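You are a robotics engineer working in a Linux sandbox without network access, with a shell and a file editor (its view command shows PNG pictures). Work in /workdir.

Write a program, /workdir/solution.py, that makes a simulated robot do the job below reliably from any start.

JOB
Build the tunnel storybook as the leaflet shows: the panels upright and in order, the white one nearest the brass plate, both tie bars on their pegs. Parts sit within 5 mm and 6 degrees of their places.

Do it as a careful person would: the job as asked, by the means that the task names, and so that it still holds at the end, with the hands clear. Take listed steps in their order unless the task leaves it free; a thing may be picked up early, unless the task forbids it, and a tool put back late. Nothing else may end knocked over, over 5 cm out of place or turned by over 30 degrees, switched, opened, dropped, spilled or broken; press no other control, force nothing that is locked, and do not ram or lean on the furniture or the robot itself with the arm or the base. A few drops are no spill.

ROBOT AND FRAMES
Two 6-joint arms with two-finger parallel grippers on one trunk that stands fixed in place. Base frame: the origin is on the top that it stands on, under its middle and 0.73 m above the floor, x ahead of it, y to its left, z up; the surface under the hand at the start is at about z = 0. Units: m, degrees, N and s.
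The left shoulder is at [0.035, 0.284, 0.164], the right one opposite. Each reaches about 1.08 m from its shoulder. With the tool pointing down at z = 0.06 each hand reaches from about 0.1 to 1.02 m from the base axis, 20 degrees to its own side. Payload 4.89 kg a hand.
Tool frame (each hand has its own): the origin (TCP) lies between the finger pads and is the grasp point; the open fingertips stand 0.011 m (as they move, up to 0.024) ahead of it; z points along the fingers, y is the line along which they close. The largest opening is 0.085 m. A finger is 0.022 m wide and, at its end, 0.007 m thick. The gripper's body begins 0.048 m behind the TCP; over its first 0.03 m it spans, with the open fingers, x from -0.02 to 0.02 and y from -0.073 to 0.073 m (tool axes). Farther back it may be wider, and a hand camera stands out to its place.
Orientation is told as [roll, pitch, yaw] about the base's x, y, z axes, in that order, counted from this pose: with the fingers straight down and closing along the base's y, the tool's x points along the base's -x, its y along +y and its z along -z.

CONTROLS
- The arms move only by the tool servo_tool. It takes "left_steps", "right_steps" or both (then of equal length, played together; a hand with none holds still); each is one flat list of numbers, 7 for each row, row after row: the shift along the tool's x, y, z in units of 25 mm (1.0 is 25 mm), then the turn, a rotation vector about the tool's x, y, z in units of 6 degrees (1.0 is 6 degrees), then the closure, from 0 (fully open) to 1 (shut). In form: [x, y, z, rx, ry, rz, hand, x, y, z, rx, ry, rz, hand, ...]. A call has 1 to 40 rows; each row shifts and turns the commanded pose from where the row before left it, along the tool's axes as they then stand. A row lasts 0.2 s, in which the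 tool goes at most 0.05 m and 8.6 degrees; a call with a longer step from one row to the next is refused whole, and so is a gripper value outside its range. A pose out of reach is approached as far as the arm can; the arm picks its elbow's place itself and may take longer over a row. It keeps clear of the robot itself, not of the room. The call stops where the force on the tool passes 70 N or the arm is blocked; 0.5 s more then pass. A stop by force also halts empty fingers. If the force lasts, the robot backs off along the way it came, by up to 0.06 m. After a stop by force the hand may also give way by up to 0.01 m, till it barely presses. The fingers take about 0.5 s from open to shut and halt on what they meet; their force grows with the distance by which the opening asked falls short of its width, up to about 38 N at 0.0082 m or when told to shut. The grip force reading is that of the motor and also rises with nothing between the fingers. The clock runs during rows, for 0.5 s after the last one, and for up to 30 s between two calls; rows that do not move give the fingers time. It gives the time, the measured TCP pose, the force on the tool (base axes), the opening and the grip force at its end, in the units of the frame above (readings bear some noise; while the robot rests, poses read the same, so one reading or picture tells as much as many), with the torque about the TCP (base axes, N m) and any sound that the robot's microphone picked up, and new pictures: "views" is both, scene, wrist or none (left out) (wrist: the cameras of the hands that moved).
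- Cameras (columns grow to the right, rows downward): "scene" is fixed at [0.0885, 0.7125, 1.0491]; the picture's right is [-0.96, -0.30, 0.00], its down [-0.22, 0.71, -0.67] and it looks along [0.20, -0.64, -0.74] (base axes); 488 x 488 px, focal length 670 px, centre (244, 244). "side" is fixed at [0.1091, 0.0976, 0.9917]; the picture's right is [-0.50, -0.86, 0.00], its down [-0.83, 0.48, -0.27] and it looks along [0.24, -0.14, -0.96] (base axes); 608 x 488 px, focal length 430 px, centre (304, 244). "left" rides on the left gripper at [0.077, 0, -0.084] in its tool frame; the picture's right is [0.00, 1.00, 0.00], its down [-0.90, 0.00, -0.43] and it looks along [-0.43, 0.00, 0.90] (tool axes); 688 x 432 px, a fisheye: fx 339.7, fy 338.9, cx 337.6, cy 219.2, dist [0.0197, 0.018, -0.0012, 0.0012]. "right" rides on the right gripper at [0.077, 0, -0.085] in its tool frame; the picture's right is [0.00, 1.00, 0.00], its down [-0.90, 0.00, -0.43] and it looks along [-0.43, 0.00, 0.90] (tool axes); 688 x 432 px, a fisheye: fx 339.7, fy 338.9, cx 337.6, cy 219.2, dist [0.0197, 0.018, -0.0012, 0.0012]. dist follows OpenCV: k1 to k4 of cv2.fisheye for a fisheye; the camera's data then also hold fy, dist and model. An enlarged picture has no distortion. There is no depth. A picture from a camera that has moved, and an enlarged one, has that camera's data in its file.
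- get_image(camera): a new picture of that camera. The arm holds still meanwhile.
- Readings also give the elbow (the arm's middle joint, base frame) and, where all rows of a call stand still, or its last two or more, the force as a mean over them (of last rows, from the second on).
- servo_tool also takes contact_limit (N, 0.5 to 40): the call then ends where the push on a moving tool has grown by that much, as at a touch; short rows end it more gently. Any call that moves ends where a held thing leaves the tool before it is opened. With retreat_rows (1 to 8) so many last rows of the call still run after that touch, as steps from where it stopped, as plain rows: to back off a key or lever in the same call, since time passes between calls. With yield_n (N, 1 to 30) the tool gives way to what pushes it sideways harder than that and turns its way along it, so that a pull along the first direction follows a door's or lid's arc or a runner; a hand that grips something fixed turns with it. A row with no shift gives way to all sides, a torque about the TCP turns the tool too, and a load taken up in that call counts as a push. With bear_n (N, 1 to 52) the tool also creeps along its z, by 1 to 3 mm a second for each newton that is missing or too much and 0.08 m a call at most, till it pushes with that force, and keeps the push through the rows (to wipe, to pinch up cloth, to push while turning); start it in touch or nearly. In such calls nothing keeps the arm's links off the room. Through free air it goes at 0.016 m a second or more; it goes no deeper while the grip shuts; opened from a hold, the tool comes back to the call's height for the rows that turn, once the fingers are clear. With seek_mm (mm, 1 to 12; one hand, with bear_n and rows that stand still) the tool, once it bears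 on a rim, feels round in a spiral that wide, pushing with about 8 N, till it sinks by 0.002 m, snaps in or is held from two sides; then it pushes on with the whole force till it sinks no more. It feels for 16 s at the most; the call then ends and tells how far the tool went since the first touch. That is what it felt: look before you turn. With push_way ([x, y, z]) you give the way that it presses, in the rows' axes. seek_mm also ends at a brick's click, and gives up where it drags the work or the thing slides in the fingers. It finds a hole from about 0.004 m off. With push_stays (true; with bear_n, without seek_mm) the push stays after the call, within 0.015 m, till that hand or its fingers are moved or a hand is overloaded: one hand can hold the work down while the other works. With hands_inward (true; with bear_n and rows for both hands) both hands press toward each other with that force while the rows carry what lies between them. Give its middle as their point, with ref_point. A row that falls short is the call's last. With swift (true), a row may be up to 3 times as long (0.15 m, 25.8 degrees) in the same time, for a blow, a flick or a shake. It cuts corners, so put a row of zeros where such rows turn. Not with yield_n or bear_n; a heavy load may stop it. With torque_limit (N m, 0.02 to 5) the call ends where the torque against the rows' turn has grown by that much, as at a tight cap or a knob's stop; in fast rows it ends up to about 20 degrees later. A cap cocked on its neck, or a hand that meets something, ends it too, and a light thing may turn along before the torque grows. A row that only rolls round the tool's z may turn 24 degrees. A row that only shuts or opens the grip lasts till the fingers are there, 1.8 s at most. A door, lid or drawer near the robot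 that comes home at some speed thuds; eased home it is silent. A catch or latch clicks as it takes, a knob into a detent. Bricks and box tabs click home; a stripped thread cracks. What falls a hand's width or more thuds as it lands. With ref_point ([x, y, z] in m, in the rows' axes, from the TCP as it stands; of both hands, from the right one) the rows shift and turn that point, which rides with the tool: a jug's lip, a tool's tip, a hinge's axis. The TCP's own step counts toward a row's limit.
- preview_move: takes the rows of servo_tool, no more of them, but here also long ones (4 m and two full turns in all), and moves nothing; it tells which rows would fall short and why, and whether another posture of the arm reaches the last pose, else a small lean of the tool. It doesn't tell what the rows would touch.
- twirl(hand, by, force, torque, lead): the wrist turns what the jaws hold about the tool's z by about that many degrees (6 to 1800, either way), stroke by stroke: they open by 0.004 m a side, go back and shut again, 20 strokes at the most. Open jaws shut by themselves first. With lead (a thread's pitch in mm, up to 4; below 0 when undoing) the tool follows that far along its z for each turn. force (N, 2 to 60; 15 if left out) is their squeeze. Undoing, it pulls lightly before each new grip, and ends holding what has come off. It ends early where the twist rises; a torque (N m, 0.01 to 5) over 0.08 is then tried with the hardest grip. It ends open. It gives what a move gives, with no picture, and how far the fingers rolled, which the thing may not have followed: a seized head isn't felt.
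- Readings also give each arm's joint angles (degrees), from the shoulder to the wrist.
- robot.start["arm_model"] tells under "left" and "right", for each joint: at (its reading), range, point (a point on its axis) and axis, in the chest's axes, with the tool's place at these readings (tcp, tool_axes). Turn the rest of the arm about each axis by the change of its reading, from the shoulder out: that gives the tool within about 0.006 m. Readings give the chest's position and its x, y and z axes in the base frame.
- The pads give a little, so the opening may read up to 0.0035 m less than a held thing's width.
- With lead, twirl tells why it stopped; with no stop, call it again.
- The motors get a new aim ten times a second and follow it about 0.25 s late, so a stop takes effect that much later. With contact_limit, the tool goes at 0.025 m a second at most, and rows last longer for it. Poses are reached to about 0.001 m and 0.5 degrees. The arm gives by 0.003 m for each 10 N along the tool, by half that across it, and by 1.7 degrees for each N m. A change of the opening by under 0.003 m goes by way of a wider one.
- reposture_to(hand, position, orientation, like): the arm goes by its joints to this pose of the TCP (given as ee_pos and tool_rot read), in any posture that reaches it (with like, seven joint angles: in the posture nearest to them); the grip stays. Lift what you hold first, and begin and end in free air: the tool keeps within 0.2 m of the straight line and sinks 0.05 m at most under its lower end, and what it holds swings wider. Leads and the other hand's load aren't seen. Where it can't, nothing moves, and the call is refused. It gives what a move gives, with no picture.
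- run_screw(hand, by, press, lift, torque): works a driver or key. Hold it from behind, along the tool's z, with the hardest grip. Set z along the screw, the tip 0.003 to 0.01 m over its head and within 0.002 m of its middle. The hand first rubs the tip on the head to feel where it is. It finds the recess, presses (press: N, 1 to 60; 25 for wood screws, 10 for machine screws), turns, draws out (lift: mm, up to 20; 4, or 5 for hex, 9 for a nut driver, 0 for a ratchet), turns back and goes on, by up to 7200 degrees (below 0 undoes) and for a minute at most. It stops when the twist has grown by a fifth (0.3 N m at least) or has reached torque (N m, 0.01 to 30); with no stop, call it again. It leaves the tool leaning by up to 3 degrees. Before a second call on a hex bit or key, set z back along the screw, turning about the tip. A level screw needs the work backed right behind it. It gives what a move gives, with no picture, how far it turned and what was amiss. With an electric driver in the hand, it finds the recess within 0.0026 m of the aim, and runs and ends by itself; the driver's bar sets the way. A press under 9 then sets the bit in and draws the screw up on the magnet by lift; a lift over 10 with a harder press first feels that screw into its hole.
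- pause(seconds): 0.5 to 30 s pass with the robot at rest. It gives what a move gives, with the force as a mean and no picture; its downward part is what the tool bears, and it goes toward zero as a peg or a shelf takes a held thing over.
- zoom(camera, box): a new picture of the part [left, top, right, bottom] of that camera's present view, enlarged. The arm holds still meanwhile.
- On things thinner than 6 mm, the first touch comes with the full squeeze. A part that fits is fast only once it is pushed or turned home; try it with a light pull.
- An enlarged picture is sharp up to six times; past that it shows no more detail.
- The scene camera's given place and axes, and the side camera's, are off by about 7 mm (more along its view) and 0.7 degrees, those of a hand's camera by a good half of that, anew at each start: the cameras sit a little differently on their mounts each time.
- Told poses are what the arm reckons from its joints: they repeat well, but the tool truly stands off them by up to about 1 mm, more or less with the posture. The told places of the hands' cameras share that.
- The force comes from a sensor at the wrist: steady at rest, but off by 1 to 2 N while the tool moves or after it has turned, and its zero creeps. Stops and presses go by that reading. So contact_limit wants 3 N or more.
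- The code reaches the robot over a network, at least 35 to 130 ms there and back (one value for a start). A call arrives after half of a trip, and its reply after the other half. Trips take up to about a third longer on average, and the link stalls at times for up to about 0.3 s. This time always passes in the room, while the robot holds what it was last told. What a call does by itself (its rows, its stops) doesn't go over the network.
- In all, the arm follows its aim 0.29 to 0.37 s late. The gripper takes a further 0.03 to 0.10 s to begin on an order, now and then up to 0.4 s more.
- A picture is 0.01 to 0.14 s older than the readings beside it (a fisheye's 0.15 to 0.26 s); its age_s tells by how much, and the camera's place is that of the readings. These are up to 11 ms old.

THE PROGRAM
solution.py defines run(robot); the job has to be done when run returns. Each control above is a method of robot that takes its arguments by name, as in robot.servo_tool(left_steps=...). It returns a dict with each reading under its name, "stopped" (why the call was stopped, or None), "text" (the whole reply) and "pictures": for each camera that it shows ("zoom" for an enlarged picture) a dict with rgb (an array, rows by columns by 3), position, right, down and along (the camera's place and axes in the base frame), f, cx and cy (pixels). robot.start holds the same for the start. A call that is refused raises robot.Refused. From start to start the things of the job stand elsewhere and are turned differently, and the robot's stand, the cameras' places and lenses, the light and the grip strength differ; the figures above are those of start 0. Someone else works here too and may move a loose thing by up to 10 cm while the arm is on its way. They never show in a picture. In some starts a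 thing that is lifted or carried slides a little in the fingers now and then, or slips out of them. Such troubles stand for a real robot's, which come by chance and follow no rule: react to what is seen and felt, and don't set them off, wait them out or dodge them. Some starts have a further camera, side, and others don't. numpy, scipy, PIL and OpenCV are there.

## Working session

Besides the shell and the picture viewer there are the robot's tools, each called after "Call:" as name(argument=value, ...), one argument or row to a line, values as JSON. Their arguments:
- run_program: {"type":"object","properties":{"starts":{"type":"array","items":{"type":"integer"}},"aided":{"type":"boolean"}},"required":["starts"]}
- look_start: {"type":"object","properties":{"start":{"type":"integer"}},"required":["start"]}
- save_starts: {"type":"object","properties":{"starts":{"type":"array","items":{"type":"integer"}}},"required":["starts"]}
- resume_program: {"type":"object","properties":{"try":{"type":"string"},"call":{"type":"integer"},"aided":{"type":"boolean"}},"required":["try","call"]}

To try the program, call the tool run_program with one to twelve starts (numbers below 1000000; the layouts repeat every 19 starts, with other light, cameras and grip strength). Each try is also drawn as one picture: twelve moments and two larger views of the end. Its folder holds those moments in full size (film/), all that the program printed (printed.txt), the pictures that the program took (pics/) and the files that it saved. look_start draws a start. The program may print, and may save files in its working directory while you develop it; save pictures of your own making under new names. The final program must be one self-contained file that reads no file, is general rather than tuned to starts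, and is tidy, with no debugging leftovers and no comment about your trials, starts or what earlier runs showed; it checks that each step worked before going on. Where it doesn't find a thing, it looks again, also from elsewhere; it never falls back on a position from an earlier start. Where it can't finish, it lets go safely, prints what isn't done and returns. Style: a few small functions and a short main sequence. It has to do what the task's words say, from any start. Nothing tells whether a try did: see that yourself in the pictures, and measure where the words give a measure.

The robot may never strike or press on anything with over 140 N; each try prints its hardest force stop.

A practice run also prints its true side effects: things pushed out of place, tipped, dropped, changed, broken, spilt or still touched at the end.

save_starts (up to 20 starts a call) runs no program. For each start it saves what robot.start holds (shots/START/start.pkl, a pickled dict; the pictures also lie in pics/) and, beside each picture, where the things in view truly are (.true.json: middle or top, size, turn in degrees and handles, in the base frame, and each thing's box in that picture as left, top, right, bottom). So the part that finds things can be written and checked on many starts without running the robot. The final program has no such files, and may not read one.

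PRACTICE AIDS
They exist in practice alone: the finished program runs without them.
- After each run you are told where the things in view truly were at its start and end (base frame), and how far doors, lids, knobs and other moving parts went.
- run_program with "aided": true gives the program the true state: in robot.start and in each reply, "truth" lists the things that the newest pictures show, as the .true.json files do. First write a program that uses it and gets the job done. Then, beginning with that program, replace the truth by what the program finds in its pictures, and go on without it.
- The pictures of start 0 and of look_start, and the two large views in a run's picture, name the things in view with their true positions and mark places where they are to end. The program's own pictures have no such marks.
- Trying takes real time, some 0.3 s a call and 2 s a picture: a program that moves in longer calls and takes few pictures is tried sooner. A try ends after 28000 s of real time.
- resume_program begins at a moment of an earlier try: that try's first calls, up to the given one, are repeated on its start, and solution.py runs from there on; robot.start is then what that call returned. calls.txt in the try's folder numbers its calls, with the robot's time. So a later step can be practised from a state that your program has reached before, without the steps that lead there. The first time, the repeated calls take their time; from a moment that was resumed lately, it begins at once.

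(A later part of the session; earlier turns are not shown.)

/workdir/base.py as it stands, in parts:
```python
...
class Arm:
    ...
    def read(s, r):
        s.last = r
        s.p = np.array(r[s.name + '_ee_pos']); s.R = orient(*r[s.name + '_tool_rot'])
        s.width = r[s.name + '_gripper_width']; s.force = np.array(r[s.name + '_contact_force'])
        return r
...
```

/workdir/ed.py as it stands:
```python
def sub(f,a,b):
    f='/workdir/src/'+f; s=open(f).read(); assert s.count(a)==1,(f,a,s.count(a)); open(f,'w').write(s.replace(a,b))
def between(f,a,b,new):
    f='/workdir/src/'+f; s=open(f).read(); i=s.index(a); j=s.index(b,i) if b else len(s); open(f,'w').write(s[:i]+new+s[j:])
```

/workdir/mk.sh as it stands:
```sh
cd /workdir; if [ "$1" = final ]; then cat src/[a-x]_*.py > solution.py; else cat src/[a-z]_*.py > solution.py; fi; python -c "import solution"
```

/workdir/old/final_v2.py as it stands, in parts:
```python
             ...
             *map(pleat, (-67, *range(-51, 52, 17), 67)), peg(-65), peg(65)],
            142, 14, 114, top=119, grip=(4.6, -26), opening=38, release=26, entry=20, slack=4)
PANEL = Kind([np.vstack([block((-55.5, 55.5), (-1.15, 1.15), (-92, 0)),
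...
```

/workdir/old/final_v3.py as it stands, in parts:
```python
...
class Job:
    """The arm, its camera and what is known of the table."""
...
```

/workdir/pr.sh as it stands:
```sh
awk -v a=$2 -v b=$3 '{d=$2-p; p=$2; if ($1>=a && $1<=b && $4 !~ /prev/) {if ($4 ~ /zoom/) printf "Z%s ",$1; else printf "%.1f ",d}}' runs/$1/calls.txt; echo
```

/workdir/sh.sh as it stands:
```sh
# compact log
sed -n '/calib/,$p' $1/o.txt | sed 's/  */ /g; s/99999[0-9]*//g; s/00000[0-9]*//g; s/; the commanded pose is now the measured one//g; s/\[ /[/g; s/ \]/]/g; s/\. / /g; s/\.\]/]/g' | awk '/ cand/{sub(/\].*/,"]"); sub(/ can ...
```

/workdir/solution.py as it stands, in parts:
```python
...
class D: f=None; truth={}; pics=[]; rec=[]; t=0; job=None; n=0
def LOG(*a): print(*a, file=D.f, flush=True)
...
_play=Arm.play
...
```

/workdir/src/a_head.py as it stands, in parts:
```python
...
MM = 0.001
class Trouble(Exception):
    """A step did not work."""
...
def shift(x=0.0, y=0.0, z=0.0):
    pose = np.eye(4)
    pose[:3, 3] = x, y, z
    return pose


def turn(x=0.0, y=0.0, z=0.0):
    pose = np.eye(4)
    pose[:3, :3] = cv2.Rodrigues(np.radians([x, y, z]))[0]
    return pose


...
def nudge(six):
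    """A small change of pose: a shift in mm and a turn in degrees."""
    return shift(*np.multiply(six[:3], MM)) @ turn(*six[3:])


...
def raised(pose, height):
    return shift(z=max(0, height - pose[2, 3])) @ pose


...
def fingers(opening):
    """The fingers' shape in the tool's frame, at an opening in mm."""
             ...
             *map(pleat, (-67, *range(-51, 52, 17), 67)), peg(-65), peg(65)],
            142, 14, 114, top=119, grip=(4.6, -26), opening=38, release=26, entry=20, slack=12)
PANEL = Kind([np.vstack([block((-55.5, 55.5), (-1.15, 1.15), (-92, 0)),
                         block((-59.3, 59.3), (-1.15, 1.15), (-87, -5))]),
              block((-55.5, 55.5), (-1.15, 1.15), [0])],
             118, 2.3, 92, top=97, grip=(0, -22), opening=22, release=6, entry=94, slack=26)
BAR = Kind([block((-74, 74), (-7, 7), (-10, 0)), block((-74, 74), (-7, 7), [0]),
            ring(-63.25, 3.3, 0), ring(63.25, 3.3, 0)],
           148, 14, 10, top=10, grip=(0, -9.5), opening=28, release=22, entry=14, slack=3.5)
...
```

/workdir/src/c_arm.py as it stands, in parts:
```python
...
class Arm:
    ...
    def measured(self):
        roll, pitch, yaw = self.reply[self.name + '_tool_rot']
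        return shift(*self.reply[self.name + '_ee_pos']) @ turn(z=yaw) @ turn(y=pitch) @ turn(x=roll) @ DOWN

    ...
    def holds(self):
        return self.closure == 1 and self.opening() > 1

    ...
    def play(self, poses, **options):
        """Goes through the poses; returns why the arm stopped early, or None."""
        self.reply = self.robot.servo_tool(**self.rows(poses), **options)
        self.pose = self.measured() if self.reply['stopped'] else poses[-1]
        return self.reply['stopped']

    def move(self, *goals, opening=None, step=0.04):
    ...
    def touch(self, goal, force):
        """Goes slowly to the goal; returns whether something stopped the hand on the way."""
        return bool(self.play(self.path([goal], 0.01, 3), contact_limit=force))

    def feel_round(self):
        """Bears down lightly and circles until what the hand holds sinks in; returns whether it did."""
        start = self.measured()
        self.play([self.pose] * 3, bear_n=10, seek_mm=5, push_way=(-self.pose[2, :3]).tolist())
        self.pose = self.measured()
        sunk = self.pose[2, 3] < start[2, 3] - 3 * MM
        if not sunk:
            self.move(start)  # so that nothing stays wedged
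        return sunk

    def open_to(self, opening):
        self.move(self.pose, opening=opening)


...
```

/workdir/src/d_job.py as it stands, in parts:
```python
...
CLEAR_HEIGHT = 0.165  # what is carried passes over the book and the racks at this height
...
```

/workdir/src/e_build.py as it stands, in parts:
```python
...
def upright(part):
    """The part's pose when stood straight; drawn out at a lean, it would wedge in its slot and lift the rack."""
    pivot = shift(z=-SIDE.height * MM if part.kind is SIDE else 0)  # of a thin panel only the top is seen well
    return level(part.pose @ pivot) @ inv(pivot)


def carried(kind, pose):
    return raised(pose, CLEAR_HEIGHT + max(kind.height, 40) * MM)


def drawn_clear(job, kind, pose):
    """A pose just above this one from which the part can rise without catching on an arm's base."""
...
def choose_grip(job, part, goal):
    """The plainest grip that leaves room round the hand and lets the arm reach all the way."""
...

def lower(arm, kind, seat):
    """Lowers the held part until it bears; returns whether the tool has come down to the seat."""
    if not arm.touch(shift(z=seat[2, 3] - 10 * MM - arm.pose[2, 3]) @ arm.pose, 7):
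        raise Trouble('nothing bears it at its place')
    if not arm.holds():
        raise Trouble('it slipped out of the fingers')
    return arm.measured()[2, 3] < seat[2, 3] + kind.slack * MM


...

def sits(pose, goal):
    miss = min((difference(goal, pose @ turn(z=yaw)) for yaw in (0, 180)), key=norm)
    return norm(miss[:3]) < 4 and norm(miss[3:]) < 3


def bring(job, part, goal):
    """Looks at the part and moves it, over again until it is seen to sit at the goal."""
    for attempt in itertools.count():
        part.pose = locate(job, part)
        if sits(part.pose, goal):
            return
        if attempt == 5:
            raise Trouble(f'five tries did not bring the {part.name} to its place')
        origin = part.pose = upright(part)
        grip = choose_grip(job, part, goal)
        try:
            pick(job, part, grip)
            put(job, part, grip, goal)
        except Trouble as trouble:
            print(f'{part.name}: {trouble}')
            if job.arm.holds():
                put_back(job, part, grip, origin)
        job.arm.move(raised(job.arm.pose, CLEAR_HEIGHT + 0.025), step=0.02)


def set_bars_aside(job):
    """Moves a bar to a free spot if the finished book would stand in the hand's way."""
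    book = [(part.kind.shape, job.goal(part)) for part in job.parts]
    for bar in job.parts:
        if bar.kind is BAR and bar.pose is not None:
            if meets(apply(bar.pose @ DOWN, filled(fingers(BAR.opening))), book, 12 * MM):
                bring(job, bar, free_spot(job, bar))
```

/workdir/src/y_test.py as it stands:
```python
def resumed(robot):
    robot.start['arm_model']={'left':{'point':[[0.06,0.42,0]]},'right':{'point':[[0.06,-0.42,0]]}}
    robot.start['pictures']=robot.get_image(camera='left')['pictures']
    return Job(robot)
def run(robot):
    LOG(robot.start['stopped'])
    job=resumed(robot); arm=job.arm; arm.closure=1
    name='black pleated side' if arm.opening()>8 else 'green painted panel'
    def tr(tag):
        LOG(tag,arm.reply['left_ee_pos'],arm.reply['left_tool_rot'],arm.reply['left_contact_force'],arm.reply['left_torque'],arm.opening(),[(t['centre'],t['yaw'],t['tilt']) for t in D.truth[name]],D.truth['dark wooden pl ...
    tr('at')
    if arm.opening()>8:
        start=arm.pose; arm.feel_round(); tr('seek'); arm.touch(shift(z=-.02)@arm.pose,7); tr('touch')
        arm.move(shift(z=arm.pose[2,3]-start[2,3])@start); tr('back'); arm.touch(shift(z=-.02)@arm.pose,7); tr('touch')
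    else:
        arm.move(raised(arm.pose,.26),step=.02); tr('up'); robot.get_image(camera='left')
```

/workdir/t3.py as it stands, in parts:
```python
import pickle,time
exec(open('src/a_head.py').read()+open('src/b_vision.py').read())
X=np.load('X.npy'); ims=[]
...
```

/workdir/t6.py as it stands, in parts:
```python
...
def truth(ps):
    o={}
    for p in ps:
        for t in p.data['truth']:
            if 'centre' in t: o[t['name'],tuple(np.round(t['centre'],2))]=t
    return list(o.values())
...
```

View /workdir/pics/a.png

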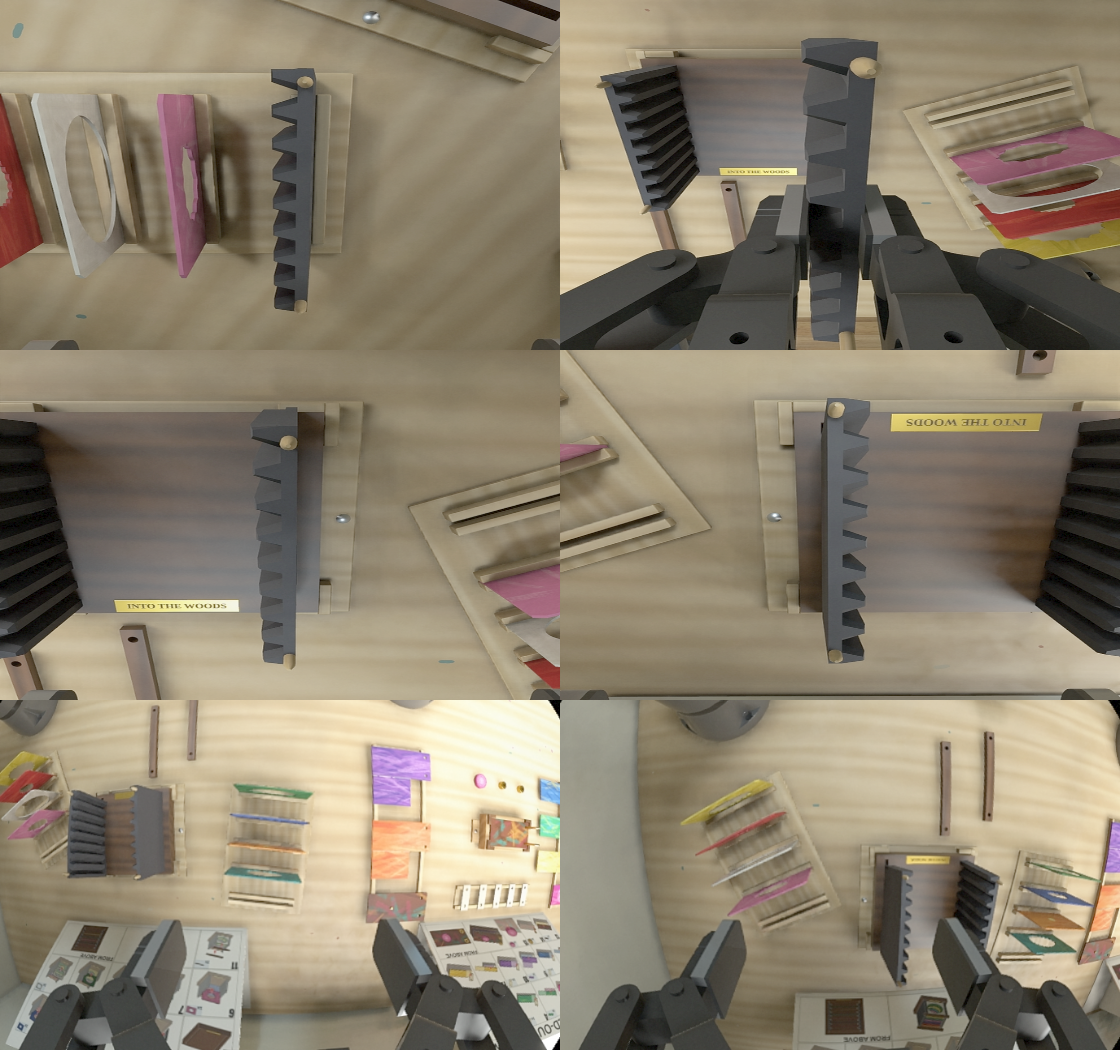

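Call:
resume_program(
  try="040_start69",
  call=195,
  aided=true,
)

```text
start 69: the program ran to its end; ended at 361 s after 3 calls; force stops 1, the hardest at 70 N; side effects: tb green is still touched; picture: runs/042_start69/film.png
truly, at the start (base frame, m): black pleated side middle [0.385, 0.191, 0.069], turned 176.0 degrees; black pleated side middle [0.448, -0.27, 0.069], turned -153.0 degrees; white painted panel middle [0.364, -0.314, 0.051], turned -63.0 degrees; green painted panel middle [0.201, 0.205, 0.051], turned -94.0 degrees; yellow painted panel middle [0.284, -0.355, 0.051], turned -63.0 degrees; teal painted panel middle [0.336, 0.194, 0.051], turned -94.0 degrees; pink painted panel middle [0.404, -0.293, 0.051], turned -63.0 degrees; blue painted panel middle [0.246, 0.201, 0.051], turned -94.0 degrees; red painted panel middle [0.324, -0.334, 0.051], turned -63.0 degrees; orange painted panel middle [0.291, 0.198, 0.051], turned -94.0 degrees; dark tie bar middle [0.172, -0.094, 0.005], turned -98.0 degrees; dark tie bar middle [0.483, -0.068, 0.005], turned -76.0 degrees; storybook leaflet middle [0.624, -0.062, 0.133], turned -90.0 degrees; brown front cover middle [0.49, 0.442, 0.014], turned -90.0 degrees; dark wooden plinth middle [0.34, -0.062, 0.019], turned -90.0 degrees; orange page flap middle [0.405, 0.42, 0.012], turned to -0.0 degrees (shut 180.0, open 0.0)
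truly, at the end (base frame, m): black pleated side middle [0.341, -0.004, 0.076], turned -90.0 degrees; black pleated side middle [0.341, -0.121, 0.076], turned 90.0 degrees; white painted panel middle [0.365, -0.313, 0.051], turned -63.0 degrees; green painted panel middle [0.298, -0.066, 0.211], turned -90.0 degrees; yellow painted panel middle [0.315, -0.062, 0.078], turned -90.0 degrees; teal painted panel middle [0.333, -0.062, 0.078], turned -90.0 degrees; pink painted panel middle [0.35, -0.063, 0.078], turned -90.0 degrees; blue painted panel middle [0.367, -0.062, 0.078], turned -90.0 degrees; red painted panel middle [0.384, -0.062, 0.078], turned -90.0 degrees; orange painted panel middle [0.4, -0.062, 0.078], turned -90.0 degrees; dark tie bar middle [0.172, -0.094, 0.005], turned -98.0 degrees; dark tie bar middle [0.135, 0.013, 0.005], turned -120.0 degrees; dark wooden plinth middle [0.341, -0.062, 0.019], turned -90.0 degrees; slotted rack middle [0.372, -0.309, 0.01], turned -63.0 degrees; slotted rack middle [0.302, 0.197, 0.01], turned -95.0 degrees; storybook leaflet middle [0.624, -0.062, 0.133], turned -90.0 degrees
truly, parts that move: orange page flap turns from 180 (shut) to 0 (open) degrees: -0 at the start, -0 to -0 on the way, -0 at the end; purple page flap turns from 180 (shut) to 0 (open) degrees: -0 at the start, -0 to -0 on the way, -0 at the end
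```

```bash
cd /workdir; cat runs/042_start69/o.txt | cut -c1-300; for d in runs/01[6-9]_* runs/02[4-8]_* runs/038_*; do [ -f $d/o.txt ] && sh sh.sh $d | grep -E "^# [0-9]+ [a-z]* panel \|" | grep -oE "held [0-9]+ [^|]*\|( SLID [^|]*\|)* touch 1 [0-9.]+" | sed 's/[][]//g' | awk -v d=${d:5} '{x=$7<0?-$7:$7; if (x>2.2 || $11>1 || $NF>22 || $0 ~ /SLID/) print d,$0}' | cut -c1-200; done
```

```text
stopped in row 4 (left hand): the force on the tool changed by as much as was asked; the commanded pose now lies on the row's line, as far along as the tool got
at [0.2989, -0.0628, 0.2175] [0.1, 0.0, -90.1] [0.1, 0.0, -0.6] [0.02, 0.02, -0.01] 2.0999999999999996 [([0.299, -0.066, 0.168], -90.0, 4)] [0.341, -0.062, 0.019]
up [0.2986, -0.0626, 0.2604] [0.1, 0.0, -90.1] [0.1, 0.0, -0.7] [0.01, 0.01, -0.03] 2.0999999999999996 [([0.298, -0.066, 0.211], -90.0, 4)] [0.341, -0.062, 0.019]
END calls 3 t 360.8 real 7 cpu 0
017_start12 held 177 0 0 0 err -2.5 -0.1 0.1 0 0 | touch 1 10.4
017_start14 held 168 0 0 0 err 0.2 0 -0.1 -0.3 0 | SLID 170 -0.9 0.6 -5.8 -0.2 -2 w 2.0 z 0.134 | touch 1 17.5
017_start21 held 209 0 0 0 err 1.7 -0.1 2.8 0 3 | touch 1 14.6
024_start24 held 79 0 0 0 err -1 1.2 0.3 0.2 0 | SLID 80 0.9 -1.3 -5.1 -0.2 -0 w 2.0 z 0.242 | touch 1 15.5
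024_start24 held 191 0 0 0 err 0.2 0.8 1 -0.1 0 | SLID 193 1 -1.5 -3.7 0.1 -0 w 2.0 z 0.130 | touch 1 13.6
024_start28 held 113 0 0 0 err -1 0.1 0.5 -0.1 0 | SLID 115 1.5 0.2 -3.4 0.1 -0 w 1.9 z 0.129 | touch 1 12.7
024_start30 held 186 0 0 0 err 0.1 0.5 0.9 -0.1 0 | SLID 188 -0.6 -1 -6.1 0.1 -0 w 1.9 z 0.132 | touch 1 16.2
024_start30 held 218 0 0 0 err 0.7 1 1.2 0.1 0 | SLID 220 -0.2 -1 -4.5 -0.1 -0 w 1.9 z 0.131 | touch 1 14.6
024_start32 held 113 0 0 0 err -1.4 -0.1 -0.3 -0.1 0 | SLID 115 0.7 0.3 -7.6 0.1 -0 w 2.0 z 0.134 | touch 1 16.7
024_start32 held 161 0 0 0 err -0.5 0.2 0.4 -0.1 0 | SLID 163 1.4 -0.4 -4.7 0.1 -0 w 2.0 z 0.131 | touch 1 13.8
028_start44 held 218 0 0 0 err 0.6 -0.6 0.5 0 0 | SLID 220 -1.1 0.7 -3.5 -0 -0 w 2.0 z 0.130 | touch 1 13.6
038_start59 held 215 0 0 0 err 3.8 -0 1.7 0.1 4 | touch 1 44.0
038_start59 held 248 0 0 0 err 3.2 -0.2 2.3 -0.2 2 | touch 1 13.0
```

```bash
cd /workdir; cp src/y_test.py y_resume4.txt; cat ed.py; python - <<'E'
from ed import *
sub('a_head.py',"entry=20, slack=12)","entry=20, slack=4)")
s=open('src/c_arm.py').read(); a=s.index('    def feel_round'); b=s.index('    def open_to')
open('src/c_arm.py','w').write(s[:a]+'''    def feel_round(self):
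        """Bears down lightly and circles until what the hand holds sinks in, else goes back so that nothing wedges."""
        start = self.measured()
        outcome = self.play([self.pose] * 3, bear_n=10, seek_mm=5, push_way=(-self.pose[2, :3]).tolist())
        self.pose = self.measured()
        if 'it sank' not in str(outcome):
            self.move(shift(z=self.pose[2, 3] - start[2, 3]) @ start)

'''+s[b:])
s=open('src/e_build.py').read(); a=s.index('def lower('); b=s.index('def sits(')
s=s[:a]+'''def lower(arm, seat):
    """Lowers the held part until it bears; returns how many mm the tool is still above the seat."""
    if not arm.touch(shift(z=seat[2, 3] - 10 * MM - arm.pose[2, 3]) @ arm.pose, 7):
        raise Trouble('nothing bears it at its place')
    if not arm.holds():
        raise Trouble('it slipped out of the fingers')
    return (arm.measured() - seat)[2, 3] / MM


def put(job, part, grip, goal):
    arm, kind, above = job.arm, part.kind, carried(part.kind, goal)
    arm.move(raised(arm.pose, (above @ grip)[2, 3]), above @ grip)
    part.pose, held = goal, held_pose(job, part, inv(grip))
    seat = goal @ inv(held)
    arm.move(above @ inv(held), shift(z=(kind.entry + 22) * MM) @ seat)
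    gap = lower(arm, seat)
    if gap > kind.slack and kind is not PANEL:
        if gap > 0.6 * kind.entry:
            arm.feel_round()
        gap = lower(arm, seat)
    if gap > kind.slack:
        raise Trouble(f'it stops {gap:.0f} mm short of its place')
    arm.open_to(kind.release)


def straighten(job, part, grip, origin):
    """Rests the held part on the place that it came from, which sets it level in the fingers."""
    arm, above = job.arm, carried(part.kind, drawn_clear(job, part.kind, origin)) @ grip
    arm.move(raised(arm.pose, above[2, 3]), above, step=0.025)
    arm.touch(shift(z=-above[2, 3]) @ above, 12)
    part.pose = shift(*(above @ inv(grip) - origin)[:2, 3]) @ origin


def transfer(job, part, grip, goal):
    """Picks the part up and puts it at the goal or, if it will not go in, back where it was."""
    arm, origin = job.arm, part.pose
    for attempt in range(3):
        try:
            if attempt == 0:
                pick(job, part, grip)
            return put(job, part, grip, goal)
        except Trouble as trouble:
            print(f'{part.name}: {trouble}')
        if not arm.holds():
            return
        straighten(job, part, grip, origin)
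        if part.kind is BAR:  # it is safe to let go of on the table, and is better gripped afresh
            break
    if arm.pose[2, 3] > (origin @ grip)[2, 3] + 10 * MM:
        arm.feel_round()
    arm.open_to(part.kind.release)


'''+s[b:]
a=s.index('        origin = part.pose = upright(part)'); b=s.index('        job.arm.move(raised(job.arm.pose, CLEAR_HEIGHT + 0.025)')
s=s[:a]+'''        part.pose = upright(part)
        transfer(job, part, choose_grip(job, part, goal), goal)
'''+s[b:]
open('src/e_build.py','w').write(s)
E
cat y_keep.txt - > src/y_test.py <<'E'
_done=set(); _pick0=pick; _held0=held_pose
def once(k): 
    r=k not in _done; _done.add(k); return r
def pick(job,part,grip):
    lean={'red panel':5,'teal panel':-6,'green panel':4,'white panel':-5,'yellow panel':3.3,'front tie bar':6}.get(part.name,0)
    if lean and once(('p',part.name)): LOG('  INJECT lean',lean); grip=shift(z=-.01)@turn(y=lean)@shift(z=.01)@grip
    return _pick0(job,part,grip)
def held_pose(job,part,e):
    r=_held0(job,part,e)
    for n,six in (('left side',[2.5,0,0,0,0,0]),('right side',[0,0,7,0,0,0]),('right side',[-2.5,0,0,0,0,0])):
        if n==part.name and once((n,tuple(six))): LOG('  INJECT',six); return r@nudge(six)
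    return r
E
cp src/y_test.py y_inject.txt; sh mk.sh
```

```text
def sub(f,a,b):
    f='/workdir/src/'+f; s=open(f).read(); assert s.count(a)==1,(f,a,s.count(a)); open(f,'w').write(s.replace(a,b))
def between(f,a,b,new):
    f='/workdir/src/'+f; s=open(f).read(); i=s.index(a); j=s.index(b,i) if b else len(s); open(f,'w').write(s[:i]+new+s[j:])
```

Call:
run_program(
  starts=[69,76,79],
  aided=true,
)

```text
start 69: the program ran to its end; ended at 509 s after 283 calls; force stops 0; side effects: none; picture: runs/043_start69/film.png
truly, at the start (base frame, m): black pleated side middle [0.385, 0.191, 0.069], turned 176.0 degrees; black pleated side middle [0.448, -0.27, 0.069], turned -153.0 degrees; white painted panel middle [0.364, -0.314, 0.051], turned -63.0 degrees; green painted panel middle [0.201, 0.205, 0.051], turned -94.0 degrees; yellow painted panel middle [0.284, -0.355, 0.051], turned -63.0 degrees; teal painted panel middle [0.336, 0.194, 0.051], turned -94.0 degrees; pink painted panel middle [0.404, -0.293, 0.051], turned -63.0 degrees; blue painted panel middle [0.246, 0.201, 0.051], turned -94.0 degrees; red painted panel middle [0.324, -0.334, 0.051], turned -63.0 degrees; orange painted panel middle [0.291, 0.198, 0.051], turned -94.0 degrees; dark tie bar middle [0.172, -0.094, 0.005], turned -98.0 degrees; dark tie bar middle [0.483, -0.068, 0.005], turned -76.0 degrees; storybook leaflet middle [0.624, -0.062, 0.133], turned -90.0 degrees; brown front cover middle [0.49, 0.442, 0.014], turned -90.0 degrees; dark wooden plinth middle [0.34, -0.062, 0.019], turned -90.0 degrees; orange page flap middle [0.405, 0.42, 0.012], turned to -0.0 degrees (shut 180.0, open 0.0)
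truly, at the end (base frame, m): black pleated side middle [0.341, -0.004, 0.076], turned -90.0 degrees; black pleated side middle [0.433, -0.276, 0.055], turned -153.0 degrees; white painted panel middle [0.363, -0.314, 0.051], turned -63.0 degrees; green painted panel middle [0.201, 0.205, 0.051], turned -94.0 degrees; yellow painted panel middle [0.283, -0.355, 0.051], turned -63.0 degrees; teal painted panel middle [0.336, 0.194, 0.051], turned -94.0 degrees; pink painted panel middle [0.402, -0.294, 0.051], turned -63.0 degrees; blue painted panel middle [0.246, 0.201, 0.051], turned -94.0 degrees; red painted panel middle [0.323, -0.335, 0.051], turned -63.0 degrees; orange painted panel middle [0.291, 0.198, 0.051], turned -94.0 degrees; dark tie bar middle [0.172, -0.094, 0.005], turned -98.0 degrees; dark tie bar middle [0.133, 0.013, 0.005], turned -120.0 degrees; dark wooden plinth middle [0.34, -0.062, 0.019], turned -90.0 degrees; slotted rack middle [0.299, 0.197, 0.01], turned -94.0 degrees
truly, parts that move: orange page flap turns from 180 (shut) to 0 (open) degrees: -0 at the start, -0 to -0 on the way, -0 at the end; purple page flap turns from 180 (shut) to 0 (open) degrees: -0 at the start, -0 to -0 on the way, -0 at the end
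front tie bar: nothing bears it at its place
left side: it stops 12 mm short of its place
left side: it stops 5 mm short of its place
left side: it stops 18 mm short of its place
Stopped: the right side was not found
Not in place: right side, orange panel, red panel, blue panel, pink panel, teal panel, yellow panel, green panel, white panel, back tie bar, front tie bar

start 76: the program ran to its end; ended at 856 s after 410 calls; force stops 0; side effects: none; picture: runs/043_start76/film.png
truly, at the start (base frame, m): black pleated side middle [0.457, 0.128, 0.069], turned 167.0 degrees; black pleated side middle [0.452, -0.294, 0.069], turned 176.0 degrees; white painted panel middle [0.357, -0.288, 0.051], turned -94.0 degrees; green painted panel middle [0.277, 0.169, 0.051], turned -103.0 degrees; yellow painted panel middle [0.268, -0.283, 0.051], turned -94.0 degrees; teal painted panel middle [0.409, 0.139, 0.051], turned -103.0 degrees; pink painted panel middle [0.402, -0.291, 0.051], turned -94.0 degrees; blue painted panel middle [0.321, 0.159, 0.051], turned -103.0 degrees; red painted panel middle [0.312, -0.286, 0.051], turned -94.0 degrees; orange painted panel middle [0.365, 0.149, 0.051], turned -103.0 degrees; dark tie bar middle [0.167, -0.347, 0.005], turned 80.0 degrees; dark tie bar middle [0.473, -0.094, 0.005], turned 80.0 degrees; storybook leaflet middle [0.624, -0.062, 0.133], turned -90.0 degrees; slotted rack middle [0.373, 0.147, 0.01], turned -103.0 degrees; dark wooden plinth middle [0.34, -0.062, 0.019], turned -90.0 degrees; slotted rack middle [0.365, -0.289, 0.01], turned -94.0 degrees
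truly, at the end (base frame, m): black pleated side middle [0.34, -0.005, 0.076], turned -90.0 degrees; black pleated side middle [0.341, -0.122, 0.076], turned 90.0 degrees; white painted panel middle [0.281, -0.064, 0.078], turned -90.0 degrees; green painted panel middle [0.298, -0.064, 0.078], turned -90.0 degrees; yellow painted panel middle [0.315, -0.064, 0.078], turned -90.0 degrees; teal painted panel middle [0.332, -0.064, 0.078], turned -90.0 degrees; pink painted panel middle [0.349, -0.064, 0.078], turned -90.0 degrees; blue painted panel middle [0.366, -0.064, 0.078], turned -90.0 degrees; red painted panel middle [0.382, -0.064, 0.078], turned -90.0 degrees; orange painted panel middle [0.399, -0.064, 0.078], turned -90.0 degrees; dark tie bar middle [0.275, -0.065, 0.131], turned 90.0 degrees; dark tie bar middle [0.405, -0.064, 0.131], turned 89.0 degrees; dark wooden plinth middle [0.34, -0.063, 0.019], turned -90.0 degrees; slotted rack middle [0.372, 0.147, 0.01], turned -103.0 degrees; slotted rack middle [0.365, -0.275, 0.01], turned -93.0 degrees; storybook leaflet middle [0.624, -0.062, 0.133], turned -90.0 degrees
truly, parts that move: orange page flap turns from 180 (shut) to 0 (open) degrees: -0 at the start, -0 to -0 on the way, -0 at the end; purple page flap turns from 180 (shut) to 0 (open) degrees: -0 at the start, -0 to -0 on the way, -0 at the end
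right side: it stops 7 mm short of its place
red panel: it stops 80 mm short of its place
red panel: it stops 70 mm short of its place
red panel: it stops 63 mm short of its place
teal panel: it stops 83 mm short of its place
teal panel: it stops 75 mm short of its place
teal panel: it stops 61 mm short of its place
green panel: it stops 28 mm short of its place
white panel: it stops 85 mm short of its place
white panel: it stops 81 mm short of its place
white panel: it stops 77 mm short of its place
The storybook is built.

start 79: the program ran to its end; ended at 1044 s after 438 calls; force stops 0; side effects: none; picture: runs/043_start79/film.png
truly, at the start (base frame, m): black pleated side middle [0.514, 0.127, 0.069], turned 173.0 degrees; black pleated side middle [0.403, -0.319, 0.069], turned -156.0 degrees; white painted panel middle [0.316, -0.357, 0.051], turned -66.0 degrees; green painted panel middle [0.33, 0.149, 0.051], turned -97.0 degrees; yellow painted panel middle [0.234, -0.393, 0.051], turned -66.0 degrees; teal painted panel middle [0.464, 0.133, 0.051], turned -97.0 degrees; pink painted panel middle [0.357, -0.339, 0.051], turned -66.0 degrees; blue painted panel middle [0.375, 0.143, 0.051], turned -97.0 degrees; red painted panel middle [0.275, -0.375, 0.051], turned -66.0 degrees; orange painted panel middle [0.42, 0.138, 0.051], turned -97.0 degrees; dark tie bar middle [0.212, -0.079, 0.005], turned -179.0 degrees; dark tie bar middle [0.534, -0.178, 0.005], turned -92.0 degrees; storybook leaflet middle [0.674, -0.112, 0.133], turned -90.0 degrees; slotted rack middle [0.428, 0.137, 0.01], turned -97.0 degrees; orange page flap middle [0.455, 0.37, 0.012], turned to -0.0 degrees (shut 180.0, open 0.0); brown front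 cover middle [0.54, 0.392, 0.014], turned -90.0 degrees
truly, at the end (base frame, m): black pleated side middle [0.391, -0.053, 0.076], turned -90.0 degrees; black pleated side middle [0.391, -0.171, 0.076], turned 90.0 degrees; white painted panel middle [0.331, -0.113, 0.078], turned -90.0 degrees; green painted panel middle [0.349, -0.113, 0.078], turned -90.0 degrees; yellow painted panel middle [0.365, -0.112, 0.078], turned -90.0 degrees; teal painted panel middle [0.383, -0.112, 0.078], turned -90.0 degrees; pink painted panel middle [0.399, -0.112, 0.078], turned -90.0 degrees; blue painted panel middle [0.417, -0.112, 0.078], turned -90.0 degrees; red painted panel middle [0.433, -0.112, 0.078], turned -90.0 degrees; orange painted panel middle [0.451, -0.112, 0.078], turned -90.0 degrees; dark tie bar middle [0.456, -0.113, 0.131], turned -90.0 degrees; dark tie bar middle [0.326, -0.113, 0.131], turned -90.0 degrees; dark wooden plinth middle [0.391, -0.112, 0.019], turned -90.0 degrees; slotted rack middle [0.432, 0.137, 0.01], turned -97.0 degrees; slotted rack middle [0.33, -0.344, 0.01], turned -63.0 degrees; storybook leaflet middle [0.674, -0.112, 0.133], turned -90.0 degrees
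truly, parts that move: orange page flap turns from 180 (shut) to 0 (open) degrees: -0 at the start, -0 to -0 on the way, -0 at the end; purple page flap turns from 180 (shut) to 0 (open) degrees: -0 at the start, -0 to -0 on the way, -0 at the end
left side: it stops 10 mm short of its place
left side: it stops 7 mm short of its place
left side: it does not sit squarely in the fingers
right side: it stops 7 mm short of its place
right side: it stops 13 mm short of its place
right side: it stops 9 mm short of its place
red panel: it stops 88 mm short of its place
red panel: it stops 87 mm short of its place
red panel: it stops 85 mm short of its place
teal panel: it stops 86 mm short of its place
teal panel: it stops 84 mm short of its place
teal panel: it stops 84 mm short of its place
yellow panel: it stops 89 mm short of its place
yellow panel: it stops 89 mm short of its place
yellow panel: it stops 88 mm short of its place
green panel: it stops 84 mm short of its place
green panel: it stops 84 mm short of its place
white panel: it stops 87 mm short of its place
white panel: it stops 86 mm short of its place
white panel: it stops 85 mm short of its place
The storybook is built.
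```

```bash
cd /workdir; for s in 69 76 79; do echo == $s; sh sh.sh runs/043_start$s | grep -E "INJECT|STOP|!|VERD" | sed "s/r0\.[0-9]* f[01]\.[0-9]* //g; s/seen [0-9]* \[[^]]*\] |//g; s/grip \[[^]]*\] |//g; s/\[0 0 0\] err//g; s/ mm short of its place//g" | cut -c1-800; done
```

```text
== 69
# 34 front tie bar |   INJECT lean 6 | SLID 43 [0.4 0.5 -2.1 0.2 -6] w 14.0 z 0.220 | held 45 [-2.4 -11 0] err [-2.5 -1.1 -7.8 -0.2 6] | SLID 47 [0.4 0.7 -2.3 0.2 -0] w 14.0 z 0.026 | touch 0 1.3 | ! 47 put nothing bears it at its place | touch 1 29.2 |   held 62 [-1.3 -0.1 0] err [-1.1 -0.4 -0.1 0.1 0] | touch 1 10.0 | 
# 69 left side |   SLID 77 [1.2 -0.2 -6.7 -0.5 -0] w 14.0 z 0.277 | INJECT [2.5, 0, 0, 0, 0, 0] | held 80 [2.5 -6.1 0] err [2 0.6 0.5 -0.3 0] | touch 1 29.8 | SLID 83 [-0.7 -1 -6.8 0.6 -6] w 14.0 z 0.143 | SEEK : [-0.0056, -0.003, -0.007] |ch | touch 1 22.2 | ! 84 put it stops 12 | SLID 86 [0.2 -0.2 -6.4 -0.2 -1] w 14.0 z 0.124 | touch 1 124.4 | held 89 [-0.2 -7.4 0] err [-0.2 0.5 -0.7 0 1] | SLID 90 [0.7 -1.1 -11.8 -0 -1] w 14.0 z 0.173 | touch 1 15.2 | touch 1 14.9 | ! 92 put it stops 5 | SLID 93 [0.7 -1.5 -19.9 -0.5 -2] w 13.6 z 0.277 | touch 1 151.6 | held 97 [-0.3 -22 0] err [-1 1.8 -2 -0.1 2] | touch 1 27.8 | SLID 100 [0.2 -6 -20.3 -0.2 -6] w 13.6 z 0.164 | SEEK : [-0.0002, -0.0054, -0.0003] | | touch 1 27.5 | ! 102 put it stops 18 | touch 1 151.3 | SEEK : [0.0001, 0.0006, -0.0152] |
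TROUBLE 283 |VERDICT BAD 295.9 [('right side', array([-1 , -116.7, 0 , 0 , 0])), ('orange panel', array([-260 , -108.5, 27 , 4 , 0])), ('red panel', array([273 , -59.5, 27 , -27 , 0])), ('blue panel', array([-263 , -119.5, 27 , 4 , 0])), ('pink panel', array([232 , 53.5, 27 , -27 , 2])), ('teal panel', array([-256 , 4.5, 27 , 4 , 0])), ('yellow panel', array([293 , -31.5, 27 , -27 , 0])), ('green panel', array([-267 , -96.5, 27 , 4 , 0])), ('white panel', array([252 , 82.5, 27 , -27 , 0])), ('back tie bar', array([32., -233., 126., 8., 0])), ('front tie bar', array([32., -103., 126., 8., 0]))] |
== 76
# 52 left side |   INJECT [2.5, 0, 0, 0, 0, 0] | held 63 [1.9 -1.2 0] err [3 0.6 -0.2 0.1 0] | touch 1 9.5 | 
# 70 right side |   INJECT [0, 0, 7, 0, 0, 0] | held 81 [-0.3 7.9 0] err [0.1 -0.7 7.7 0.1 0] | touch 1 37.2 | SEEK : [0.0001, -0.0004, -0.0198] |c | touch 1 17.0 | ! 85 put it stops 7 | touch 1 116.8 | INJECT [-2.5, 0, 0, 0, 0, 0] | held 90 [-2.9 1 0] err [-2.7 -0.1 0.6 -0.2 0] | touch 1 10.4 | 
# 113 red panel |   INJECT lean 5 | SLID 120 [3.6 -0.6 0.3 -0.5 -0] w 2.0 z 0.099 | SLID 122 [3.3 -0.5 0.3 0.1 -5] w 2.0 z 0.259 | held 122  [-3.3 0.5 -0.3 -0.1 5] | SLID 124 [7.7 0.3 1.6 0.1 -16] w 2.0 z 0.206 | touch 1 89.8 | ! 124 put it stops 80 | touch 1 126.2 | held 127  [-8 0.1 -1.5 -0.3 17] | SLID 129 [11.9 -0.3 3.2 0.3 -27] w 2.0 z 0.197 | touch 1 80.2 | ! 129 put it stops 70 | touch 1 130.3 | held 132  [-12.3 -0.2 -3.7 -0.1 27] | SLID 134 [15.9 -0.3 6.9 0.2 -38] w 2.0 z 0.189 | touch 1 72.5 | ! 134 put it stops 63 | touch 1 131.1 | SEEK : [0.0024, -0.0029, -0.015] |ch | MOVED 138 red painted panel [[0.316, -0.272, 0.075]] -> [0.318, -0.223, 0.051] -94.0 0 | seen 145 None | red panel [3 0.2 0 1 0]; blue panel [-5.3 0.9 0 1 0]; pink panel [5 0.3 0 1 0]; teal panel [-1.2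 0.8 0 1 0];
# 209 teal panel |   INJECT lean -6 | SLID 216 [-4.7 -0.1 -0.3 -0.5 -0] w 2.0 z 0.099 | SLID 218 [-5 -0.8 0.1 0.1 -6] w 2.0 z 0.259 | held 218  [5 0.8 -0.1 -0.1 6] | SLID 220 [-7.6 -0.2 0.5 0.1 -14] w 2.0 z 0.209 | touch 1 92.8 | ! 220 put it stops 83 | touch 1 124.1 | held 223  [7.6 0.6 -0.4 0.6 13] | SLID 225 [-11.6 -0.4 2.4 -0.6 -23] w 2.0 z 0.202 | touch 1 84.9 | ! 225 put it stops 75 | touch 1 128.8 | held 228  [11.3 -0.1 -2.6 -0.1 22] | SLID 230 [-18 0.2 6.3 -0 -40] w 2.0 z 0.188 | touch 1 71.0 | ! 230 put it stops 61 | touch 1 131.2 | SEEK : [0.0021, -0.0023, -0.0151] |c | MOVED 234 teal painted panel [[0.406, 0.119, 0.075]] -> [0.395, 0.074, 0.052] -103.0 1 | seen 241 None | teal panel [-2.2 0.6 -1 1 1]; yellow panel [3 0.2 0 1 0]; green panel [2 0.4 0 1 0]; white panel [-0.1 2 0 1
# 273 yellow panel |   INJECT lean 3.3 | SLID 282 [2.4 -0.5 -0.2 0.3 -3] w 2.0 z 0.259 | held 282  [-2.4 0.5 0.2 -0.3 3] | touch 1 24.9 | MOVED 285 yellow painted panel [[0.314, -0.062, 0.094]] -> [0.315, -0.061, 0.078] -90.0 0 | 
# 289 green panel |   INJECT lean 4 | SLID 298 [1.6 -0.5 -0.5 0.3 -4] w 2.0 z 0.259 | held 298  [-1.6 0.5 0.5 -0.3 4] | touch 1 37.9 | ! 300 put it stops 28 | touch 1 117.0 | held 303  [-1.1 0.5 0.3 -0.2 2] | touch 1 11.5 | 
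# 310 white panel |   INJECT lean -5 | SLID 317 [-3.4 -0.8 -0.3 -0.4 -0] w 2.0 z 0.099 | SLID 319 [-3.7 0.2 -0.2 0.1 -5] w 2.0 z 0.259 | held 319  [3.7 -0.2 0.2 -0.1 5] | SLID 321 [-7.2 0.2 1 0.2 -11] w 2.0 z 0.212 | touch 1 95.3 | ! 321 put it stops 85 | touch 1 106.2 | held 324  [6.1 0.3 -0.3 0 9] | SLID 326 [-9.9 0.2 1.2 -0 -14] w 2.0 z 0.208 | touch 1 91.1 | ! 326 put it stops 81 | SLID 328 [-7.7 -0.7 1.6 0.5 -11] w 2.0 z 0.122 | touch 1 122.5 | held 329  [8.7 0.7 -1.6 -0.5 12] | SLID 331 [-12.6 -0 2.9 0.2 -19] w 2.0 z 0.204 | touch 1 87.3 | ! 331 put it stops 77 | touch 1 110.2 | RACK 334 [2 14] | SLID 334 [-6.2 0.4 1.6 0.5 -8] w 2.0 z 0.110 | SEEK : [0.0028, 0.0034, -0.0058] |ch |   held 346  [0.5 0.3 0.2 0 0] | touch 1 9.3 | 
# 371 front tie bar |   INJECT lean 6 | SLID 395 [-0.8 -0.1 -3.4 -0.4 -1] w 14.0 z 0.024 | SLID 397 [-1.1 -0.1 -3.2 0.1 -6] w 14.0 z 0.221 | held 399 [2 2.4 0] err [2.9 0.5 5.7 -0.1 6] | SLID 401 [-0.9 -0.5 1 0.2 -5] w 14.0 z 0.161 | touch 1 20.6 | SLID 402 [-0.3 -0.4 0.6 0.5 -0] w 14.0 z 0.161 | SEEK : [-0.0098, -0.0005, -0.0033] | | touch 1 10.6 | VERDICT OK 2.0 [] |
== 79
# 34 front tie bar |   INJECT lean 6 | SLID 43 [-1 0.1 -0.9 -0 -6] w 14.0 z 0.220 | held 45 [-0.8 -2.3 0] err [0.1 -0.5 -1.4 0 6] | SLID 47 [0.3 0.3 -0.3 -0 -0] w 14.0 z 0.025 | touch 1 8.0 | 
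# 52 left side |   INJECT [2.5, 0, 0, 0, 0, 0] | held 63 [1.9 -1.6 0] err [1.5 0.1 0.2 0.1 1] | touch 1 29.7 | SLID 66 [-1.9 0.1 -1.4 1.9 -9] w 14.3 z 0.145 | SEEK : [-0.0066, 0.0018, -0.0099] |c | SLID 67 [-3.2 1 -1.7 -0.1 -7] w 14.0 z 0.135 | touch 1 20.2 | ! 68 put it stops 10 | touch 1 141.7 | held 73 [-0.3 -5.1 0] err [4.3 -0.4 -4 -0.1 8] | touch 1 16.8 | touch 1 16.6 | ! 76 put it stops 7 | touch 1 142.2 | ! 81 held_pose it does not sit squarely in the fingers | ! 81 put it does not sit squarely in the fingers | touch 1 126.2 | MOVED 84 black pleated side [[0.518, 0.123, 0.077], [0.403, -0.319, 0.069]] -> [0.514, 0.121, 0.069] 173.0 3 |   held 96 [-1.1 0.3 0] err [-0.7 -0.3 0.2 0.1 0] | touch 1 10.4 | 
# 103 right side |   INJECT [0, 0, 7, 0, 0, 0] | held 114 [0.1 7.3 0] err [-0.3 0 8.1 0.1 0] | touch 1 17.3 | touch 1 17.3 | ! 117 put it stops 7 | touch 1 131.9 | INJECT [-2.5, 0, 0, 0, 0, 0] | held 122 [-2.4 0.3 0] err [-2.5 0.2 0.8 0.3 0] | touch 1 29.5 | SLID 125 [2.1 -0.3 -0.2 1.3 -7] w 14.3 z 0.136 | SEEK : [-0.0027, 0.0004, -0.0071] |c | touch 1 22.5 | ! 126 put it stops 13 | SLID 127 [2.4 0.8 -0.1 0.2 -3] w 14.0 z 0.277 | touch 1 118.7 | held 131 [3 -0 0] err [1 0 -0.2 0.1 2] | touch 1 26.2 | SLID 134 [3.8 -0.3 1.2 -1.2 -8] w 14.0 z 0.134 | SEEK : [-0.0001, 0.0009, -0.0062] |c | touch 1 19.2 | ! 135 put it stops 9 | touch 1 123.7 | MOVED 138 black pleated side [[0.39, -0.055, 0.076], [0.406, -0.314, 0.076]] -> [0.401, -0.313, 0.069] -156.0 3 |   held 150 [-0.9 0.6 0] err [-0.1 -0.3
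# 175 red panel |   INJECT lean 5 | SLID 182 [3.7 0.2 0.8 0.1 -0] w 2.0 z 0.099 | SLID 184 [3.6 0.1 1 -0 -5] w 2.0 z 0.259 | held 184  [-3.6 -0.1 -1 0 5] | touch 1 98.0 | ! 186 put it stops 88 | touch 1 118.4 | held 189  [-3.8 -0.2 -0.5 -0.4 6] | SLID 191 [5.7 0.6 1.2 -0.1 -8] w 2.0 z 0.213 | touch 1 96.8 | ! 191 put it stops 87 | touch 1 105.3 | held 194  [-5.6 -0.3 -0.7 0.3 8] | touch 1 95.2 | ! 196 put it stops 85 | touch 1 120.7 | RACK 199 [4 -1] | SEEK : [0.0029, 0.0038, -0.0175] |ch |   held 210  [-0.3 -0.6 -0.6 0.1 0] | touch 1 9.7 | 
# 249 teal panel |   INJECT lean -6 | SLID 256 [-3.6 0.1 0.2 -0.1 -0] w 2.0 z 0.099 | SLID 258 [-3.5 -0.1 0.3 0.2 -6] w 2.0 z 0.259 | held 258  [3.5 0.1 -0.3 -0.2 6] | SLID 260 [-4.9 -0 0.7 0.3 -9] w 2.0 z 0.212 | touch 1 96.3 | ! 260 put it stops 86 | touch 1 120.1 | held 263  [4.1 -0.5 -1 -0.4 8] | touch 1 94.3 | ! 265 put it stops 84 | touch 1 121.1 | held 268  [5 -0.6 -1 -0.1 9] | touch 1 94.5 | ! 270 put it stops 84 | touch 1 106.4 | MOVED 273 teal painted panel [[0.467, 0.128, 0.059]] -> [0.466, 0.123, 0.051] -97.0 0 |   held 283  [-0.1 -0.2 0.1 -0.2 0] | touch 1 10.1 | 
# 290 yellow panel |   INJECT lean 3.3 | SLID 297 [3.6 0.1 0.3 -0.1 -0] w 2.0 z 0.099 | SLID 299 [3.5 0.5 0.1 -0.1 -4] w 2.0 z 0.259 | held 299  [-3.5 -0.5 -0.1 0.1 4] | touch 1 99.4 | ! 301 put it stops 89 | touch 1 117.7 | held 304  [-4.1 -0 0 0 5] | touch 1 98.7 | ! 306 put it stops 89 | touch 1 118.1 | held 309  [-4.6 -0.7 -0.7 0.1 5] | SLID 311 [5.2 0.9 0.2 -0.2 -7] w 2.0 z 0.214 | touch 1 97.8 | ! 311 put it stops 88 | touch 1 119.5 | SLID 314 [3 0.9 0.2 -0.5 -2] w 2.0 z 0.101 | SEEK : [0.0014, 0.0043, -0.0189] |ch |   held 325  [-1.6 0.2 -0.2 0.1 0] | touch 1 10.1 | 
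# 332 green panel |   INJECT lean 4 | SLID 341 [2.4 -0.2 0.6 0.2 -4] w 2.0 z 0.259 | held 341  [-2.4 0.2 -0.6 -0.2 4] | touch 1 94.2 | ! 343 put it stops 84 | touch 1 117.5 | held 346  [-2.8 0.2 -0.3 -0.4 4] | touch 1 93.7 | ! 348 put it stops 84 | touch 1 117.9 | held 351  [-2.2 -0.6 -0.8 -0.1 4] | touch 1 26.7 | MOVED 354 green painted panel [[0.348, -0.112, 0.095]] -> [0.348, -0.113, 0.078] -90.0 0 | 
# 358 white panel |   INJECT lean -5 | SLID 365 [-3.4 0.5 0.9 -0.2 -1] w 2.0 z 0.099 | SLID 367 [-3.2 0.2 1 -0.3 -5] w 2.0 z 0.259 | held 367  [3.2 -0.2 -1 0.3 5] | touch 1 97.1 | ! 369 put it stops 87 | touch 1 102.5 | held 372  [3.8 -0.8 -1 0.1 6] | SLID 374 [-4.8 -0 1.1 -0 -8] w 2.0 z 0.212 | touch 1 95.9 | ! 374 put it stops 86 | touch 1 117.7 | held 377  [3.7 -0.1 -1.7 0.2 6] | touch 1 94.9 | ! 379 put it stops 85 | touch 1 117.9 | RACK 382 [-4 6] | SLID 382 [-0.2 -0.8 1.5 -0.7 -2] w 2.0 z 0.118 | SEEK : [-0.0009, -0.0053, -0.0059] | |   held 394  [-0.1 -0 0.1 0.2 0] | touch 1 10.3 | 
# 419 front tie bar |   held 430 [-0.3 1.1 0] err [0.5 -0.2 0 0 0] | touch 1 10.5 | VERDICT OK 1.1 [] |
```

```bash
cd /workdir
python - <<'E'
from ed import *
old=open('old/final_v3.py').read()
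between('e_build.py','def lower(','def set_bars_aside',old[old.index('def lower('):old.index('def set_bars_aside')])
E
cat > src/y_test.py <<'E'
def resumed(robot):
    robot.start['arm_model']={'left':{'point':[[0.06,0.42,0]]},'right':{'point':[[0.06,-0.42,0]]}}
    robot.start['pictures']=robot.get_image(camera='left')['pictures']
    return Job(robot)
def run(robot):
    job=resumed(robot); arm=job.arm; arm.closure=1
    P=np.array(D.truth['dark wooden plinth'][0]['centre'])
    def side(): return min(D.truth['black pleated side'],key=lambda t:norm(t['centre'][:2]-arm.pose[:2,3]))
    arm.move(shift(z=.008)@arm.pose); t=side(); LOG('at',t['centre'],t['tilt'],P*1000)
    base=shift(*(P[:2]-[0,.0587]-t['centre'][:2]))@arm.pose
    for F in (3,4,6):
      for dx,dy in ((3,0),(0,2.5),(-3,0),(0,-2.5),(3,-2)):
        arm.move(shift(dx*MM,dy*MM)@base); arm.touch(shift(z=-.04)@arm.pose,4); a=side(); t0=D.t; start=arm.measured(); o=''
        if a['centre'][2]>.085:
            o=_play(arm,[arm.pose]*3,bear_n=F,seek_mm=5,push_way=(-arm.pose[2,:3]).tolist()); arm.pose=arm.measured(); d=(arm.pose-start)[:3,3]/MM
            if 'it sank' not in str(o): arm.move(shift(z=d[2]*MM)@start)
            o=(str(o)[-60:-40],d,round(D.t-t0)); arm.touch(shift(z=-.03)@arm.pose,5)
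        b=side(); arm.move(raised(arm.pose,base[2,3]),step=.02)
        LOG('R',F,dx,dy,a['centre'][2],a['tilt'],*o,b['centre'][2],b['tilt'],side()['tilt'],D.truth['dark wooden plinth'][0]['centre'][2])
        if side()['tilt']>3: return
E
cp src/y_test.py y_seek.txt; sh mk.sh; sh pr.sh 043_start76 70 92
```

```text
Z70 3.6 Z73 1.7 2.7 1.6 2.7 3.8 1.3 Z81 2.1 1.7 4.4 1.2 4.9 7.8 4.5 1.4 Z90 2.1 2.8 
```

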